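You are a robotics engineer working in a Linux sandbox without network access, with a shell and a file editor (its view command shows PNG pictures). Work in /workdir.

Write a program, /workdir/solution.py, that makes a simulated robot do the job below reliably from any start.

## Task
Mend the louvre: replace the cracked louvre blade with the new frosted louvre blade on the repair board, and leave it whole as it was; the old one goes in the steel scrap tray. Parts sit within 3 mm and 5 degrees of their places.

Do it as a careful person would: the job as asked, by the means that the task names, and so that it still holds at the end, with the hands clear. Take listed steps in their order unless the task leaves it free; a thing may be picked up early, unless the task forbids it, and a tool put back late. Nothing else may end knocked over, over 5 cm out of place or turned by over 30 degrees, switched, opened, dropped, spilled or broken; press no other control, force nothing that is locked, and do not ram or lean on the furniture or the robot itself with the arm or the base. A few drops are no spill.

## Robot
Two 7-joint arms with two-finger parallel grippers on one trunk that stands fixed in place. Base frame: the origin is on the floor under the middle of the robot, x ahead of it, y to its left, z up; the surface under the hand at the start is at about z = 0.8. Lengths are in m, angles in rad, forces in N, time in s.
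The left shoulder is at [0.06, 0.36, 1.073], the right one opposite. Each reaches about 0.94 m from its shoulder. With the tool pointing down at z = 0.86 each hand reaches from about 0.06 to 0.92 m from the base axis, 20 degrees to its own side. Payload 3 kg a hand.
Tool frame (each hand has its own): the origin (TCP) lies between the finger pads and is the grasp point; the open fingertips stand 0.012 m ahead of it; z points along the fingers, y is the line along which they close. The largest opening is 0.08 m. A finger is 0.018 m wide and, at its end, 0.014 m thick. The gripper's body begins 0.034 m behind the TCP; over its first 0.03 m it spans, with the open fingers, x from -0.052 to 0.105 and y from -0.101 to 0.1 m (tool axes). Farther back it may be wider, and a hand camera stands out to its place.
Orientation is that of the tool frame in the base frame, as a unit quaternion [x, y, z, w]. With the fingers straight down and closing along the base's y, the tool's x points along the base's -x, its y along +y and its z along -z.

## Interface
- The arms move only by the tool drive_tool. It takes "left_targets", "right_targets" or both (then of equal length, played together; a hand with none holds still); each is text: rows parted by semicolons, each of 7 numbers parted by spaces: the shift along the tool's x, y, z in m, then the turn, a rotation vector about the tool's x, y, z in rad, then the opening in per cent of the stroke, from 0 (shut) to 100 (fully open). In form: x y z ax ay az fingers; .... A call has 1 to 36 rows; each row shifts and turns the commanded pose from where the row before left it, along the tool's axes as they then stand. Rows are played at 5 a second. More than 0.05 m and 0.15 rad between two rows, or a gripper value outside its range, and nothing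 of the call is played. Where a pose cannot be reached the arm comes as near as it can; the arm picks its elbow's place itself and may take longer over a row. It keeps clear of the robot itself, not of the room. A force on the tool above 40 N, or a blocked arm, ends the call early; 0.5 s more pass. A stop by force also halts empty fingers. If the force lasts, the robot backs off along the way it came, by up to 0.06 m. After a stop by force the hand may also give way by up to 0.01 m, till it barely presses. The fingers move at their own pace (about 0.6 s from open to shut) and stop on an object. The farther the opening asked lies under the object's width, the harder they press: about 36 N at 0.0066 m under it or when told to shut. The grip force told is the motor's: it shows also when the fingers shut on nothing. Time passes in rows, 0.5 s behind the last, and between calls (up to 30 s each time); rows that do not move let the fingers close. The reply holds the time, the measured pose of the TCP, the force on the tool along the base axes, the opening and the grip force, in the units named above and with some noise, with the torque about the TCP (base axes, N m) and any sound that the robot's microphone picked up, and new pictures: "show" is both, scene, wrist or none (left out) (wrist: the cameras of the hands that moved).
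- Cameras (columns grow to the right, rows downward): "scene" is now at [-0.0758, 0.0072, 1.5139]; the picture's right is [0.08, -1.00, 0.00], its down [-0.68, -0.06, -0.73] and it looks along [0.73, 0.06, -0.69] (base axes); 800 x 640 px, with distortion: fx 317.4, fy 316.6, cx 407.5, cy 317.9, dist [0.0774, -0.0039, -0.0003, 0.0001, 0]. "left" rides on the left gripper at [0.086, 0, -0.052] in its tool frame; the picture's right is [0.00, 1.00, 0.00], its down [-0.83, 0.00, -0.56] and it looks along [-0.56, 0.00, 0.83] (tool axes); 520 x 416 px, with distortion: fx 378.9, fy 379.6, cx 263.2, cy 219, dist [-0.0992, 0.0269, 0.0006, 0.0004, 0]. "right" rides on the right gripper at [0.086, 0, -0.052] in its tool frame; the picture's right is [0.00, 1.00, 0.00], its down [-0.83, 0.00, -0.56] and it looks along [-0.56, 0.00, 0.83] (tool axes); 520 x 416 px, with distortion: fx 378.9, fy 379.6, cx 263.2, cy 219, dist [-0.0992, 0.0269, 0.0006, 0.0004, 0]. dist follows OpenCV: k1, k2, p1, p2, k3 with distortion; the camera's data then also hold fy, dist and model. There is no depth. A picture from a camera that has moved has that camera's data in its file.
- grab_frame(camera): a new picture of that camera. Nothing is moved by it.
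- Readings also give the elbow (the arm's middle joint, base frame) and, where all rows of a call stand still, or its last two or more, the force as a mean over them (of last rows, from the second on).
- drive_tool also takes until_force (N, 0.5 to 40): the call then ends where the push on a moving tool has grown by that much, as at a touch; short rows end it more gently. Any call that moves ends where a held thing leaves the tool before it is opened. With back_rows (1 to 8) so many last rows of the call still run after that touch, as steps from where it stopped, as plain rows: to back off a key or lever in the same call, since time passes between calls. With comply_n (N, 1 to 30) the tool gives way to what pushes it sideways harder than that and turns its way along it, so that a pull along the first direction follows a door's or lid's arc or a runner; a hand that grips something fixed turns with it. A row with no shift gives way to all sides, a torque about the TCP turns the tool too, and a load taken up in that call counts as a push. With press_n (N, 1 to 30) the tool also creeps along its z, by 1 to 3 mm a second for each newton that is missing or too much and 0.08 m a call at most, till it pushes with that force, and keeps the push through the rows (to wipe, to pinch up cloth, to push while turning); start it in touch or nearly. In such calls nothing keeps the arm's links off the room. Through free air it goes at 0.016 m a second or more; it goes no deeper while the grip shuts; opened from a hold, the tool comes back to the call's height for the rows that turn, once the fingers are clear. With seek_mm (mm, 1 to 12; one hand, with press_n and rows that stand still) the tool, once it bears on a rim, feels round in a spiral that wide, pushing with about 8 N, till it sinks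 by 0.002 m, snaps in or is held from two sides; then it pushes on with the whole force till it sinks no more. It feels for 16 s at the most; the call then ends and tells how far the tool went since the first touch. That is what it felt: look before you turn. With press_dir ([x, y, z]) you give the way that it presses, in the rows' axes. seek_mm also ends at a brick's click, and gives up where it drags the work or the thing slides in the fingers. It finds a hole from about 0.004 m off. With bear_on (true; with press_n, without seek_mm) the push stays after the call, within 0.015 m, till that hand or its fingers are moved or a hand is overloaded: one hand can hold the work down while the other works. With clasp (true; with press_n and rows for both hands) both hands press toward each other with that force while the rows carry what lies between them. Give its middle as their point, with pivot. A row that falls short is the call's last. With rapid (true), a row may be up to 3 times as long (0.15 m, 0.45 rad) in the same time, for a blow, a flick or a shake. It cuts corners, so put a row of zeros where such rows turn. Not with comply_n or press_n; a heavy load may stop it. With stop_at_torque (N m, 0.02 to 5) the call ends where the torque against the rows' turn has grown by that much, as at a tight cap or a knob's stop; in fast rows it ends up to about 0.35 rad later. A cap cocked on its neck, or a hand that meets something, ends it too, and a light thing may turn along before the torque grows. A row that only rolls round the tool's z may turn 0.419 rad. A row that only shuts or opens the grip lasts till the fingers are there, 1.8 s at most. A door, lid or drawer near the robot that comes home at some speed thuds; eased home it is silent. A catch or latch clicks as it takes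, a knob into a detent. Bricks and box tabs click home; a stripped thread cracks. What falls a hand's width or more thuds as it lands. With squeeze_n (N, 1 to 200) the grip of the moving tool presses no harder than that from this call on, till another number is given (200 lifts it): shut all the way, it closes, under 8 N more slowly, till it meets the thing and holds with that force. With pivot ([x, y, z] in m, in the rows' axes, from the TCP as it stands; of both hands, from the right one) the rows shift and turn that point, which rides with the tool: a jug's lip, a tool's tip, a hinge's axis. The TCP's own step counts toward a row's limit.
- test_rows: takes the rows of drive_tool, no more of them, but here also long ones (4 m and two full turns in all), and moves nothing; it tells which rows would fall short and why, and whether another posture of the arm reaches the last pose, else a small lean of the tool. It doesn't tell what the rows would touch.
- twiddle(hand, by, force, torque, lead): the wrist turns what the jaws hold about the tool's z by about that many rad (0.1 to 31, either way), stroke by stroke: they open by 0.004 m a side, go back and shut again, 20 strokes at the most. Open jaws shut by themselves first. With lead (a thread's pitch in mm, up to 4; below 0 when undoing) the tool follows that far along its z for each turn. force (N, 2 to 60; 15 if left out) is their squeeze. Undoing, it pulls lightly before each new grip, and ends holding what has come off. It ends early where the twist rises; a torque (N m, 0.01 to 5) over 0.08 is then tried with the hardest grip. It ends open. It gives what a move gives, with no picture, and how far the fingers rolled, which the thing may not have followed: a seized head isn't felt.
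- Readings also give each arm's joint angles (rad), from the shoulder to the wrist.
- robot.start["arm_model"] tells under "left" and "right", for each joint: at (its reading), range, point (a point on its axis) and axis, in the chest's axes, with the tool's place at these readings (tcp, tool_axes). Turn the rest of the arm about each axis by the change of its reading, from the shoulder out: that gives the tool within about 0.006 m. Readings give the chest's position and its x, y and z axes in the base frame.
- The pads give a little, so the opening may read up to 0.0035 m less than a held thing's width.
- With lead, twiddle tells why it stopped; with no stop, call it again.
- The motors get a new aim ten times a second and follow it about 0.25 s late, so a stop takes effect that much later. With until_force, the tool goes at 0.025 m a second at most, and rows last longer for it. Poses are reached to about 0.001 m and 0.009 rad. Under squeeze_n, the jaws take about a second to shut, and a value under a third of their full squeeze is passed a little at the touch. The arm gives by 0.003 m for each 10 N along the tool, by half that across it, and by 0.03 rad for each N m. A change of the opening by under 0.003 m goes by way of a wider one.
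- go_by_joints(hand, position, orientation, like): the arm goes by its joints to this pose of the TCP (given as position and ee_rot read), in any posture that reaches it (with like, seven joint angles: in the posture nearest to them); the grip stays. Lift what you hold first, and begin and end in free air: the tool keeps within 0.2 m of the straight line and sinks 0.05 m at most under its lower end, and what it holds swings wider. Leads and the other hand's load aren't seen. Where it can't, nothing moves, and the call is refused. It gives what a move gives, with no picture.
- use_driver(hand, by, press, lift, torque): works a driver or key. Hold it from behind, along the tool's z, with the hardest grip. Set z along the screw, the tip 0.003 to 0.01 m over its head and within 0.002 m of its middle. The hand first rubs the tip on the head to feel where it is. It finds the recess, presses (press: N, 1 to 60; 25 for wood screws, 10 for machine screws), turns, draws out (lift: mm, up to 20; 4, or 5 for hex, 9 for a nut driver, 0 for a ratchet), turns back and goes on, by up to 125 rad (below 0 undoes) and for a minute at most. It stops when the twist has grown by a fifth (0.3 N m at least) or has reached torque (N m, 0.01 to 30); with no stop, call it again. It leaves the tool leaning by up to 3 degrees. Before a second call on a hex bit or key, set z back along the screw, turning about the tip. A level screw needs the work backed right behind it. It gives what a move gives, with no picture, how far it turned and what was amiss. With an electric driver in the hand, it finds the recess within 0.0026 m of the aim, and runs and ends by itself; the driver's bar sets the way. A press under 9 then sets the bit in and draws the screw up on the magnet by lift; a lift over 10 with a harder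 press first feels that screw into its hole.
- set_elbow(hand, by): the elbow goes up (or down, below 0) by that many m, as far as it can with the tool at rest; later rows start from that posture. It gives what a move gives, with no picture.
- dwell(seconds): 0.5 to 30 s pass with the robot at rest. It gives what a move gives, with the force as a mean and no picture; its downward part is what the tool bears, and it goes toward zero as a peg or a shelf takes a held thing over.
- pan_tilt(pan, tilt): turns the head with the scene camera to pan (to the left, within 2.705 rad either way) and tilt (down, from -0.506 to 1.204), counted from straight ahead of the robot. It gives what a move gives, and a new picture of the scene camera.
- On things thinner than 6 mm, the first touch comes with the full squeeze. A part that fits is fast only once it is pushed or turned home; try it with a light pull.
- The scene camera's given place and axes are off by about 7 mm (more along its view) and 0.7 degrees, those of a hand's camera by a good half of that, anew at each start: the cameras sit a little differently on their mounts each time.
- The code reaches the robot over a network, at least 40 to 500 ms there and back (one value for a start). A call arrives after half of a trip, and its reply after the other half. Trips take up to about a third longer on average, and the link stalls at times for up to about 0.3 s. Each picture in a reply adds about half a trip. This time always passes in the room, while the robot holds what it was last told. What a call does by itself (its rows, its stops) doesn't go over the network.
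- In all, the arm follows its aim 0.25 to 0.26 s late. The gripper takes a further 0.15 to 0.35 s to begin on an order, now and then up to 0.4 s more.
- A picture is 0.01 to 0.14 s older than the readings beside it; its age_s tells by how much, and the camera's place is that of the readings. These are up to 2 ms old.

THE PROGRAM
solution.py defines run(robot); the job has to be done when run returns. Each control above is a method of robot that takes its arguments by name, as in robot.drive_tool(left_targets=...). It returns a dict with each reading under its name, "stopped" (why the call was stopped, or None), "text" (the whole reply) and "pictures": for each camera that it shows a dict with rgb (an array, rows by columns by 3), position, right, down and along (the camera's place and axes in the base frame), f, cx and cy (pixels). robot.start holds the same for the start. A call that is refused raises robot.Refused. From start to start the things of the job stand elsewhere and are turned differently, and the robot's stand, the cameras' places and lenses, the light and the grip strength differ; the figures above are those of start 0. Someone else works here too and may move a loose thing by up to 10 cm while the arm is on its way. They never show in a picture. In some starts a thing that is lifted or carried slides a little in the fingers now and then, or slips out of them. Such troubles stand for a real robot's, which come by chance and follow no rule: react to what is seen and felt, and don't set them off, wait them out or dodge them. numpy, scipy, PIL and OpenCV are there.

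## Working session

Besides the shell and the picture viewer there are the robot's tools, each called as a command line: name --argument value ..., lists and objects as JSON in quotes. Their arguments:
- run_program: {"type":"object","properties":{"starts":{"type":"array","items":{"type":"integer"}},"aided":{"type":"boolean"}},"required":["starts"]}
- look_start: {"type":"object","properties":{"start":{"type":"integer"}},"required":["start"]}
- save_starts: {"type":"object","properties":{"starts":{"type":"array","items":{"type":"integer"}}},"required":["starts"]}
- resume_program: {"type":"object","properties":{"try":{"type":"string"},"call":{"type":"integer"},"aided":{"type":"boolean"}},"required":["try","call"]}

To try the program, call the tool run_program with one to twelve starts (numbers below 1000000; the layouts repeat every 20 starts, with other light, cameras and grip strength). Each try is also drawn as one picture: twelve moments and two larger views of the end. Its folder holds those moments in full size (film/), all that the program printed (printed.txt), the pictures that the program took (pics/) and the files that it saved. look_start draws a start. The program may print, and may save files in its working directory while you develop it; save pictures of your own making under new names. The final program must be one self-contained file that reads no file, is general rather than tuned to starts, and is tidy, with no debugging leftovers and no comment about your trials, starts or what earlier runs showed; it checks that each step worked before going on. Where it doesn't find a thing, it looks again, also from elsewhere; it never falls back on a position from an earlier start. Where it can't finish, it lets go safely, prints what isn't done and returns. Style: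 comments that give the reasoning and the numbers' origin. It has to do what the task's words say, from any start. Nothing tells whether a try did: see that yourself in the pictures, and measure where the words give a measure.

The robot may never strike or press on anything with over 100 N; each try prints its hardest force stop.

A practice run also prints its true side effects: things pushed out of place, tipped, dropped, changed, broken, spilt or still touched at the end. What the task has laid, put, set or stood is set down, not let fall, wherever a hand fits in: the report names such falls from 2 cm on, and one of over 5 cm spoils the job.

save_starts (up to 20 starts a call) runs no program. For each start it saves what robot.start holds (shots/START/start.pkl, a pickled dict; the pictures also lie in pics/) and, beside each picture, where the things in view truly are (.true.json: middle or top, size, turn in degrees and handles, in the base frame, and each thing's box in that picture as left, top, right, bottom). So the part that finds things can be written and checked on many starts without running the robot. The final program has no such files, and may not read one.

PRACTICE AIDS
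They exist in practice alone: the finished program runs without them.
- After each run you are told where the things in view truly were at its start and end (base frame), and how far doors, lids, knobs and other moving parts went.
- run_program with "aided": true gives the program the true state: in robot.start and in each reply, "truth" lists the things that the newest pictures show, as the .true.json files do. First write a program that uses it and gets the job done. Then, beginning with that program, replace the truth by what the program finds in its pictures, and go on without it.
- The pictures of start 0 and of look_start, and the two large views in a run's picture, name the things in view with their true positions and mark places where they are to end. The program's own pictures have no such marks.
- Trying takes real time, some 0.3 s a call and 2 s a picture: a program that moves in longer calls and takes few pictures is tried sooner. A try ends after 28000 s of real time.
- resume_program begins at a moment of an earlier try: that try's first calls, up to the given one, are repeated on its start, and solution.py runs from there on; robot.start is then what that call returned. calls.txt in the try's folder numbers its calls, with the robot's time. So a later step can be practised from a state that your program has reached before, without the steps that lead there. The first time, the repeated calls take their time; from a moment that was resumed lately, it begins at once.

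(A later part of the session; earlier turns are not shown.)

View /workdir/start0/pics/000_scene.png

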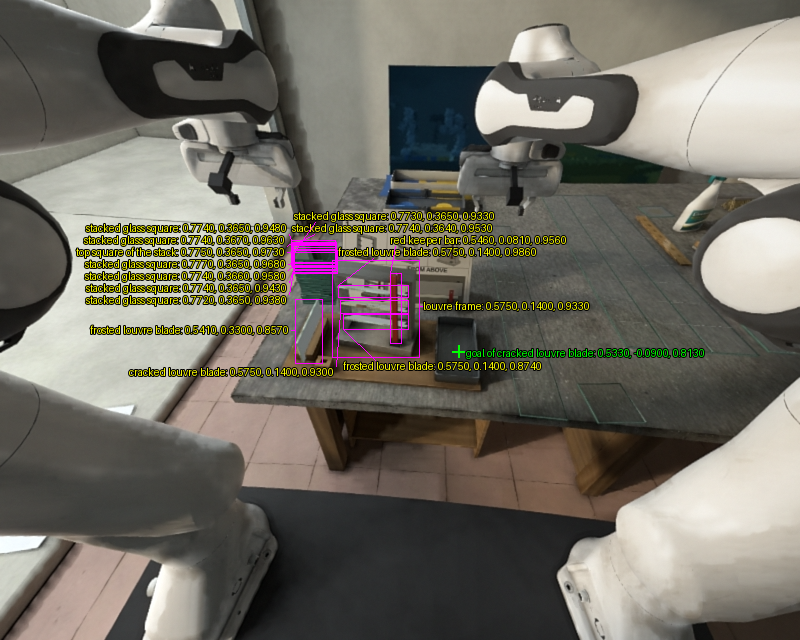

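```bash
cd /workdir/dev && OMP_NUM_THREADS=1 python3 show.py 9/21 -s0.75 -c6 -r; cat ../runs/009_start21/printed.txt | head -30; cut -c1-230 ../runs/009_start21/dbg.txt | grep '^#' | head -120
```

```text
#1 t4.5 survey:662/rest:654 l rows 9 at [ 401.1  310.9 1201.5] err [-1.1  0.7 -1.5  0.  -2.   0. ] F [-0.9, -1.1, -0.4] gap 0.0802 q [ 0.1 -0.7  0.   2.4  0.   1.5  0.1] 
#2 t6.5 survey:668 r rows 7 at [ 390.5 -136.  1132.3] err [ 0.5 -0.6 -0.2 -2.2  1.4  0.7] F [0.6, 0.6, 0.5] gap 0.08 q [ 0.3 -0.6  0.2  2.5  0.2  1.2  0.1] 
#4 t16.5 survey:668 r rows 15 at [ 369.9 -116.6 1015.7] err [-0.4  0.   0.5 -3.4 -3.3  0.8] F [-0.6, -0.1, 0.2] gap 0.08 q [ 0.4 -0.5  0.2  2.9 -2.1  0.2  0.8] 
#6 t24.3 survey:678 r rows 15 at [ 363.3 -126.5 1138.9] err [ 0.7 -0.5  0.1  2.   0.3  0.3] F [0.0, -0.8, -0.3] gap 0.08 q [ 0.7 -0.6 -0.   2.4 -0.   1.3  0.4] 
#7 t26.9 survey:680/rest:654 r rows 10 at [ 401.  -411.4 1200.5] err [-1.  -2.8 -0.5 -4.   0.   0. ] F [-0.4, -1.1, -0.5] gap 0.08 q [ 0.4 -0.7 -0.4  2.4 -0.3  1.5  0.1] 
#8 t29.8 survey:668 l rows 11 at [ 354.3  -29.2 1130.2] err [-1.1  0.6  2.  -2.7 -1.8 -0.9] F [-0.5, 0.6, 0.4] gap 0.0802 q [ 0.2 -0.4  0.6  2.3  0.2  1.1  1. ] 
#10 t37.7 survey:668 l rows 15 at [ 354.6  -58.6 1016.9] err [ 0.3  1.1  0.   0.1 -1.1  0.1] F [0.8, -0.8, 0.1] gap 0.0802 q [ 0.2  0.   1.   2.3 -1.1  1.1  0.7] 
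#12 t45.7 survey:678 l rows 15 at [ 344.9  -53.6 1139. ] err [-0.7  0.9  0.   4.   0.6  2. ] F [-0.5, 0.7, -0.7] gap 0.0802 q [ 0.2 -0.2  0.7  2.1  0.2  1.2  1.1] 
#13 t48.3 lift_keeper:713 l rows 7 at [ 455.  -120.2 1105.2] err [-0.3  1.5  0.3  1.5  0.7 -0.8] F [-0.1, 0.8, 0.2] gap 0.0401 q [ 0.2  0.3  0.8  1.7 -0.2  1.2  1.3] 
#15 t49.7 lift_keeper:715 l rows 2 at [ 455.2 -120.1 1093.9] err [-0.4  1.1 -0.3  1.6 -1.2 -2.5] F [-0.1, -0.9, -0.3] gap 0.0401 q [ 0.2  0.3  0.8  1.7 -0.2  1.2  1.3] 
#16 t50.7 lift_keeper:716 l rows 2 at [ 454.9 -121.5 1093.8] err [ 0.3 -0.1 -0.2  1.6 -1.2 -4.5] F [0.1, 0.5, 0.1] gap 0.0401 q [ 0.2  0.3  0.8  1.7 -0.2  1.2  1.3] 
#17 t53.9 lift_keeper:717 l rows 13 at [ 455.1 -122.5 1056. ] err [ 0.5 -1.1 -0.4  1.6 -1.2 -4.5] F [0.4, -0.2, -0.1] gap 0.0401 q [ 0.2  0.3  0.8  1.8 -0.3  1.1  1.4] 
#18 t55.6 lift_keeper:719 l rows 4 at [ 455.1 -122.6 1056.1] err [ 0.5 -1.2 -0.5  1.6 -1.2 -4.5] F [0.2, -0.1, -0.5] gap 0.0158 q [ 0.2  0.3  0.8  1.8 -0.3  1.1  1.4] 
#19 t57.4 lift_keeper:723 l rows 6 at [ 454.7 -121.7 1082.2] err [ 0.6 -0.2 -0.6  1.6 -1.2 -4.5] F [0.5, -0.2, -1.8] gap 0.0156 q [ 0.2  0.3  0.8  1.8 -0.2  1.2  1.3] 
#20 t61.4 lift_keeper:724 l rows 17 at [ 289.5  112.3 1177.1] err [-0.6  0.7  1.2  3.8  4.4 -3.5] F [-0.6, -0.3, -0.1] gap 0.0156 q [ 0.3 -0.8  0.4  2.4  0.3  1.5  0.4] 
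#21 t67.1 pull_old_blade:753 r rows 25 at [414.3 -70.  975.4] err [ 0.9 -0.3  0.6 -3.9 -0.3 -0.6] F [0.2, -0.9, 0.2] gap 0.0203 q [ 0.5 -0.2  0.2  2.7 -2.4  0.6  1.1] 
#23 t68.3 pull_old_blade:756 r rows 2 at [431.3 -65.1 964.8] err [ 1.4 -1.6  1.5 -4.4  0.7  0.2] F [0.1, -0.5, -0.9] gap 0.0203 q [ 0.5 -0.1  0.2  2.7 -2.4  0.6  1.2] 
#24 t69.3 pull_old_blade:757 r rows 2 at [427.8 -63.6 964.5] err [-1.1 -0.1 -1.  -5.7  1.7 -0.4] F [0.4, -0.2, -0.3] gap 0.0203 q [ 0.5 -0.2  0.2  2.7 -2.4  0.6  1.2] 
#25 t71.5 pull_old_blade:758 r rows 8 at [443.7 -58.3 951.2] err [-1.4  1.1 -1.8 -5.7  1.7 -0.4] F [-0.1, 0.4, -0.2] gap 0.0203 q [ 0.5 -0.1  0.2  2.6 -2.5  0.6  1.2] 
#26 t73.7 pull_old_blade:759 r rows 4 at [443.8 -58.1 951.7] err [-1.6  0.6 -1.9 -7.6 -0.3 -0.6] F [1.0, 0.6, 1.2] gap 0.0059 q [ 0.5 -0.1  0.2  2.6 -2.5  0.6  1.2] 
#27 t76.5 pull_old_blade:760 r rows 11 at [430.8 -61.7 961.8] err [-2.   0.3 -0.6  8.   2.3  2. ] F [2.3, -0.3, 2.0] gap 0.005 q [ 0.5 -0.1  0.2  2.6 -2.3  0.4  1. ] 
#28 t77.9 pull_old_blade:761 r rows 4 at [430.8 -62.  961.9] err [-1.7  0.3 -0.7  3.2  0.7  3.4] F [2.0, 1.0, 3.1] gap 0.0048 q [ 0.5 -0.1  0.2  2.6 -2.3  0.4  1. ] 
#29 t81.0 pull_old_blade:765 r rows 13 at [ 372.7  -80.2 1002.7] err [-1.8  1.7 -2.  -3.1  0.1  4.1] F [-0.4, -0.7, -1.8] gap 0.0047 q [ 0.5 -0.4  0.2  2.8 -2.1  0.3  0.8] 
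#30 t86.3 scrap_old_blade:770 r rows 23 at [ 398.4 -308.8 1088.7] err [2.1 1.  0.4 1.2 0.  0. ] F [0.5, -0.3, -1.3] gap 0.0047 q [ 0.4 -0.7 -0.3  2.7 -0.1  1.2  0.3] 
#32 t93.3 scrap_old_blade:774 r rows 13 at [ 462.  -269.4  887.1] err [2.3 0.5 1.3 3.9 0.2 1.3] F [0.3, -0.6, -2.5] gap 0.0047 q [ 1.   0.  -0.9  2.6  0.9  0.7 -0.8] 
#33 t94.7 scrap_old_blade:775 r rows 5 at [ 462.3 -269.1  881.4] err [ 2.   5.2 -5.5  3.9  0.2  1.3] F [-1.0, 0.1, -1.1] gap 0.0047 q [ 1.   0.  -0.9  2.6  1.   0.7 -0.8] stopped in row 4 (right hand): the force on the tool change
#34 t98.5 scrap_old_blade:782 r rows 16 at [ 464.6 -291.1  849. ] err [ 0.6 -0.1  0.2 -3.6 -0.1 -0.1] F [-0.2, 0.1, 0.4] gap 0.0285 q [ 1.   0.2 -0.9  2.6  1.   0.6 -0.8] 
#35 t100.2 scrap_old_blade:783 r rows 6 at [ 464.8 -299.1  867.5] err [ 0.8 -0.2  0.  -3.6 -0.1 -0.1] F [-0.6, -0.2, 0.2] gap 0.0285 q [ 1.   0.1 -0.9  2.6  0.8  0.6 -0.7] 
#36 t102.8 scrap_old_blade:784 r rows 9 at [ 385.2 -300.6 1088.1] err [ 0.3 -2.   0.8 -6.7 -3.8 -1.4] F [0.6, 0.4, 0.4] gap 0.0285 q [ 0.5 -0.8 -0.4  2.7 -0.2  1.2  0.3] 
#38 t104.7 scrap_old_blade:786/rest:654 r rows 6 at [ 398.4 -411.1 1197.1] err [ 1.6 -1.4  2.9 -8.  -2.  -2. ] F [0.7, 0.4, 0.1] gap 0.0285 q [ 0.4 -0.8 -0.4  2.4 -0.3  1.5  0.1] 
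#39 t109.3 seat_keeper:732 l rows 20 at [ 437.1 -128.4 1085.4] err [-1.1 -0.3  0.8  4.3 -2.9 -2.7] F [0.2, -0.1, -1.7] gap 0.0156 q [ 0.2  0.3  0.8  1.8 -0.2  1.2  1.4] 
#40 t113.3 seat_keeper:734 r rows 17 at [ 524.2 -295.8 1135.6] err [ 1.5  1.1 -1.2  1.3 -0.2 -4.9] F [-0.2, -0.2, -0.7] gap 0.0797 q [ 1.3 -0.6 -1.1  2.2 -0.2  1.3 -1.6] 
#43 t116.5 seat_keeper:737 l rows 6 at [ 456.4 -121.2 1083.4] err [-1.8 -0.5  0.6 -0.4 -2.  -3.1] F [-0.4, 0.0, -1.2] gap 0.0156 q [ 0.2  0.3  0.8  1.8 -0.2  1.2  1.3] 
#44 t117.6 seat_keeper:738 l rows 2 at [ 455.2 -121.2 1083.8] err [-0.6 -0.1  0.2 -0.4 -2.  -3.1] F [-1.0, 0.1, -0.5] gap 0.0156 q [ 0.2  0.3  0.8  1.8 -0.2  1.2  1.3] 
#47 t120.2 seat_keeper:737 l rows 2 at [ 455.  -121.3 1083.5] err [-0.3 -0.   0.2  2.1 -1.6 -1.7] F [-0.5, 0.3, -1.0] gap 0.0156 q [ 0.2  0.3  0.8  1.8 -0.2  1.2  1.3] 
#48 t121.2 seat_keeper:738 l rows 2 at [ 454.9 -121.3 1084.3] err [-0.2 -0.  -0.6  2.1 -1.6 -1.7] F [0.4, 0.0, -0.8] gap 0.0156 q [ 0.2  0.3  0.8  1.8 -0.2  1.2  1.3] 
#49 t123.2 seat_keeper:739 l rows 6 at [ 454.7 -121.8 1067.4] err [ 0.2 -0.4 -1.7  0.2 -1.9 -1.7] F [0.4, -0.7, 0.5] gap 0.0156 q [ 0.2  0.3  0.8  1.8 -0.2  1.1  1.3] stopped in row 6 (left hand): the force on the tool changed by 
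#52 t126.5 seat_keeper:743 l rows 4 at [ 454.7 -121.8 1067.5] err [-0.  -0.  -0.1  0.   0.   0. ] F [-0.4, -0.5, 0.3] gap 0.0399 q [ 0.2  0.3  0.8  1.8 -0.2  1.1  1.3] 
#53 t128.1 seat_keeper:745 l rows 5 at [ 455.1 -121.5 1117.4] err [-0.5  0.2  0.   0.   0.   0. ] F [-0.2, -1.2, 0.5] gap 0.0399 q [ 0.2  0.3  0.8  1.7 -0.2  1.3  1.3] 
#55 t132.4 seat_keeper:747/rest:654 r rows 17 at [ 399.8 -412.9 1200.4] err [ 0.2 -2.6 -0.4 -2.  -4.  -2. ] F [0.4, -0.2, -0.4] gap 0.0797 q [ 0.4 -0.8 -0.4  2.4 -0.3  1.5  0.1] 
#56 t135.8 seat_keeper:748/rest:654 l rows 14 at [ 399.9  309.4 1199.4] err [ 0.1 -0.3  0.6  2.  -6.   2. ] F [-0.1, 0.2, -0.5] gap 0.0399 q [-0.1 -0.7  0.2  2.4  0.1  1.5  0. ] 
#57 t138.8 lift_keeper:713 r rows 12 at [ 452.9 -122.8 1106.7] err [ 1.6 -1.1 -0.8  0.9 -6.   3.1] F [-0.4, -0.6, 0.1] gap 0.0395 q [ 0.7 -0.3 -0.2  2.3 -0.1  1.1  0.3] 
#59 t140.1 lift_keeper:715 r rows 2 at [ 453.1 -124.  1095.2] err [ 2.4 -1.5 -1.4  1.8 -5.4 -3.8] F [-0.3, 0.0, 0.5] gap 0.0395 q [ 0.7 -0.3 -0.2  2.3 -0.1  1.1  0.3] 
#60 t141.1 lift_keeper:716 r rows 2 at [ 455.2 -121.  1093.8] err [-0.5  0.7 -0.  -1.4  2.2 -1.8] F [0.1, 0.6, 0.0] gap 0.0395 q [ 0.7 -0.3 -0.2  2.3 -0.   1.1  0.3] 
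#61 t144.3 lift_keeper:717 r rows 13 at [ 455.1 -121.7 1055.4] err [-0.2  0.1  0.4 -1.4  2.2 -1.8] F [0.3, 0.7, -0.1] gap 0.0395 q [ 0.7 -0.2 -0.2  2.4 -0.   1.   0.3] 
#62 t146.0 lift_keeper:719 r rows 4 at [ 455.1 -121.7 1055.6] err [-0.2  0.1  0.2 -1.4  2.2 -1.8] F [0.0, -0.3, -0.3] gap 0.0158 q [ 0.7 -0.2 -0.2  2.4 -0.   1.   0.3] 
#63 t147.8 lift_keeper:723 r rows 6 at [ 455.  -121.8 1082.3] err [-0.1  0.1 -0.5 -1.4  2.2 -1.8] F [-0.9, 0.2, -0.2] gap 0.0158 q [ 0.7 -0.3 -0.2  2.3 -0.   1.1  0.3] 
#64 t150.8 lift_keeper:724 r rows 12 at [ 414.1 -288.4 1178.1] err [-0.1  1.5  0.8 -6.3  2.   5.4] F [-0.6, -0.6, -0.7] gap 0.0158 q [ 0.7 -0.7 -0.4  2.4 -0.2  1.4 -0.3] 
#65 t152.6 take_new_blade:791 l rows 6 at [ 375.7  209.3 1076.2] err [ 0.1  1.5  2.   2.  -3.   3. ] F [-0.2, -0.5, -0.2] gap 0.0797 q [ 0.1 -0.6  0.2  2.6  0.5  1.2  0.1] 
#67 t158.2 take_new_blade:810 l rows 12 at [387.7 141.  915.6] err [ 1.  -1.7  2.3  5.8 -5.9 -0.1] F [-0.2, 0.0, -0.5] gap 0.0255 q [ 0.  -0.2  0.6  2.7  0.2  0.6  0.5] 
#68 t159.1 take_new_blade:811 l rows 2 at [389.6 143.5 919.6] err [-1.   0.7 -1.7 -6.3  1.9 -0.2] F [0.4, -0.2, 1.4] gap 0.0255 q [ 0.  -0.2  0.6  2.7  0.2  0.6  0.5] 
#69 t161.5 take_new_blade:812 l rows 9 at [390.  144.7 894.1] err [-1.4  1.9 -1.2 -6.3  1.9 -0.2] F [0.2, 0.0, -0.5] gap 0.0255 q [-0.  -0.1  0.6  2.7  0.1  0.5  0.5] 
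#70 t163.3 take_new_blade:814 l rows 4 at [390.  143.4 894.1] err [-1.4  0.6 -1.2  1.7  2.1  1.8] F [0.5, -4.9, 0.3] gap 0.0047 q [ 0.  -0.1  0.6  2.7  0.2  0.5  0.5] 
#71 t165.9 take_new_blade:815 l rows 10 at [335.1 140.9 894.5] err [-1.5  0.3 -1.6 -0.4  4.   5.8] F [-0.4, -3.6, -0.2] gap 0.0047 q [ 0.1 -0.3  0.6  2.9  0.3  0.5  0.5] 
#72 t167.7 take_new_blade:816 l rows 4 at [335.2 141.9 894.4] err [-1.6  1.3 -1.5 -0.4  4.  -4.1] F [1.1, 1.0, 0.2] gap 0.0249 q [ 0.1 -0.3  0.6  2.9  0.3  0.5  0.5] 
#73 t169.2 take_new_blade:817 l rows 5 at [390.1 144.3 893.7] err [-1.5  1.5 -0.8 -0.4  6.  -4.1] F [0.5, 0.6, 0.4] gap 0.0249 q [-0.  -0.1  0.6  2.7  0.2  0.5  0.5] 
#74 t171.0 take_new_blade:819 l rows 4 at [390.1 143.2 893.8] err [-1.4  0.4 -0.9  3.7  0.1 -0.2] F [1.1, -3.9, 0.6] gap 0.0049 q [-0.  -0.1  0.6  2.7  0.2  0.5  0.5] 
#75 t172.6 take_new_blade:822 l rows 5 at [390.2 144.3 920.4] err [-1.6  1.5 -1.5 -2.4  4.  -0.2] F [-0.1, 0.4, -2.0] gap 0.0049 q [ 0.  -0.2  0.6  2.7  0.2  0.6  0.5] 
#76 t176.6 take_new_blade:823 l rows 17 at [ 319.5  170.9 1085.7] err [-2.   0.9 -2.8 -4.4  3.9 -2.2] F [0.0, 0.1, -1.0] gap 0.0049 q [ 0.1 -0.8  0.4  2.7  0.3  1.2  0.4] 
#77 t181.6 insert_new_blade:831 l rows 22 at [ 378.4  -76.6 1004.6] err [0.7 1.8 1.6 4.6 1.8 7.3] F [0.2, 0.7, -1.7] gap 0.0048 q [ 0.3  0.2  0.9  2.2 -1.2  1.2  0.7] 
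#80 t184.1 insert_new_blade:834 l rows 3 at [385.8 -74.1 999.5] err [ 0.9  2.1  1.1  6.6  6.  -0.9] F [-0.3, -0.5, -2.5] gap 0.0048 q [ 0.3  0.2  0.9  2.2 -1.3  1.2  0.7] 
#81 t185.1 insert_new_blade:835 l rows 2 at [384.1 -76.1 998. ] err [-0.5 -0.4  0.1  1.8 -3.6  3.6] F [-0.3, -0.1, -1.5] gap 0.0048 q [ 0.3  0.2  0.9  2.2 -1.3  1.2  0.7] 
#84 t187.3 insert_new_blade:834 l rows 2 at [382.9 -77.  999.2] err [-0.1 -0.6 -0.4  0.3 -1.5  2.6] F [0.2, 0.6, -1.5] gap 0.0048 q [ 0.3  0.2  0.9  2.2 -1.3  1.2  0.7] 
#85 t188.3 insert_new_blade:835 l rows 2 at [ 383.2  -75.9 1000. ] err [ 0.8  0.4 -0.3  0.3 -1.5  2.6] F [0.5, 0.4, -0.9] gap 0.0048 q [ 0.3  0.2  0.9  2.2 -1.3  1.2  0.7] 
#86 t193.7 insert_new_blade:837 l rows 24 at [433.6 -61.8 962.5] err [-1.   0.5 -1.4  0.3 -1.5  2.6] F [-0.1, -1.2, -1.6] gap 0.0048 q [ 0.2  0.3  0.9  2.2 -1.4  1.2  0.8] 
#88 t195.6 insert_new_blade:840 l rows 4 at [433.9 -61.4 962.2] err [-0.7  0.5 -0.9 -7.  -3.5  1.1] F [-0.8, -0.4, -0.4] gap 0.0198 q [ 0.3  0.3  0.9  2.2 -1.4  1.2  0.8] 
#89 t197.2 insert_new_blade:841 l rows 5 at [412.5 -71.4 976.3] err [-1.3  0.6 -1.1 -5.2 -1.6  1.2] F [0.1, 1.1, -0.5] gap 0.0198 q [ 0.4  0.3  0.9  2.2 -1.5  1.4  0.8] 
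#91 t198.9 insert_new_blade:843 l rows 4 at [412.5 -71.4 976.2] err [-1.3  0.5 -1.  -5.2 -1.6  1.2] F [0.1, -0.7, 0.4] gap 0.0 q [ 0.4  0.3  0.9  2.2 -1.5  1.4  0.8] 
#92 t201.8 insert_new_blade:844 l rows 10 at [434.9 -63.9 960.2] err [-1.   1.1 -2.4 -5.2 -1.6  1.2] F [-0.4, 0.0, 0.5] gap 0.0 q [ 0.3  0.4  0.8  2.2 -1.5  1.3  0.8] stopped in row 10 (left hand): the force on the tool changed by
#93 t203.1 insert_new_blade:845 l rows 4 at [396.6 -73.8 987. ] err [ 1.2  0.1 -0.3  1.7 -2.   3.4] F [0.0, 0.1, -0.6] gap 0.0 q [ 0.4  0.3  0.9  2.2 -1.4  1.4  0.8] 
#95 t207.1 insert_new_blade:848 l rows 15 at [ 302.9   20.5 1077. ] err [-1.5  1.1  1.2  1.8  0.3  7.4] F [-0.7, 0.9, -0.5] gap 0.0 q [ 0.2 -0.5  0.7  2.5  0.3  1.1  0.2] 
#96 t209.9 insert_new_blade:849/rest:654 l rows 11 at [ 400.7  310.  1200.2] err [-0.7  0.1 -0.2 -4.   4.   0. ] F [-0.9, 0.3, -0.5] gap 0.0 q [-0.1 -0.7  0.2  2.4  0.1  1.5  0. ] 
#97 t213.3 seat_keeper:732 r rows 14 at [ 437.1 -126.7 1084. ] err [-1.5  0.9  1.  -2.5  4.6  4.3] F [0.0, 0.4, -0.6] gap 0.0158 q [ 0.7 -0.3 -0.1  2.4 -0.   1.1  0.3] 
#98 t216.1 seat_keeper:734 l rows 11 at [ 382.9   49.2 1133.8] err [-0.7  1.4  1.1 -0.9 -0.8  3.6] F [0.2, 0.2, -0.3] gap 0.0801 q [ 0.4 -0.5  0.3  2.5  0.4  0.9 -0.7] 
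#101 t219.3 seat_keeper:737 r rows 6 at [ 454.1 -120.6 1071.7] err [ 0.   1.3 -0.1 -3.7  0.4  5.3] F [0.4, 0.6, -0.1] gap 0.0158 q [ 0.7 -0.3 -0.1  2.3 -0.   1.1  0.3] 
#102 t220.3 seat_keeper:738 r rows 2 at [ 454.8 -121.8 1071.5] err [-0.3 -0.1  0.1 -3.7  0.4  5.3] F [-0.3, -0.9, -0.6] gap 0.0158 q [ 0.7 -0.3 -0.1  2.3 -0.   1.1  0.3] 
#105 t222.7 seat_keeper:737 r rows 2 at [ 454.7 -121.7 1071.5] err [-0.1  0.4  0.2 -3.1 -0.2  1.7] F [0.7, -0.2, -1.2] gap 0.0158 q [ 0.7 -0.3 -0.1  2.3 -0.   1.1  0.3] 
#106 t223.7 seat_keeper:738 r rows 2 at [ 454.7 -121.7 1071.5] err [-0.1  0.4  0.2 -3.1 -0.2  1.7] F [-0.9, -0.6, -1.2] gap 0.0158 q [ 0.7 -0.3 -0.1  2.3 -0.   1.1  0.3] 
#107 t225.8 seat_keeper:739 r rows 7 at [ 455.3 -122.7 1055.7] err [-0.4 -0.7 -2.  -3.1 -0.2  1.7] F [1.1, 1.1, 0.8] gap 0.0158 q [ 0.7 -0.2 -0.1  2.4 -0.   1.   0.3] stopped in row 7 (right hand): the force on the tool changed by
#110 t229.4 seat_keeper:743 r rows 4 at [ 455.3 -122.7 1055.7] err [0. 0. 0. 0. 0. 0.] F [-1.1, -0.1, 0.9] gap 0.0402 q [ 0.7 -0.2 -0.1  2.4 -0.   1.   0.3] 
#111 t230.9 seat_keeper:745 r rows 5 at [ 454.6 -122.5 1104.8] err [0.6 0.4 0.9 0.  0.  0. ] F [-0.3, -0.3, 0.3] gap 0.0402 q [ 0.7 -0.3 -0.1  2.3 -0.   1.1  0.3] 
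#113 t234.1 seat_keeper:747/rest:654 l rows 11 at [ 403.   309.4 1199.2] err [-3.  -0.4  0.8  2.  -2.   4. ] F [0.6, -0.3, -0.6] gap 0.0801 q [-0.1 -0.7  0.2  2.4  0.1  1.5  0. ] 
#114 t236.7 seat_keeper:748/rest:654 r rows 10 at [ 400.  -410.2 1202.9] err [ 0.  -0.  -2.9  0.  -4.   0. ] F [-0.3, 1.3, -0.6] gap 0.0402 q [ 0.4 -0.8 -0.4  2.4 -0.3  1.5  0.1] 
```

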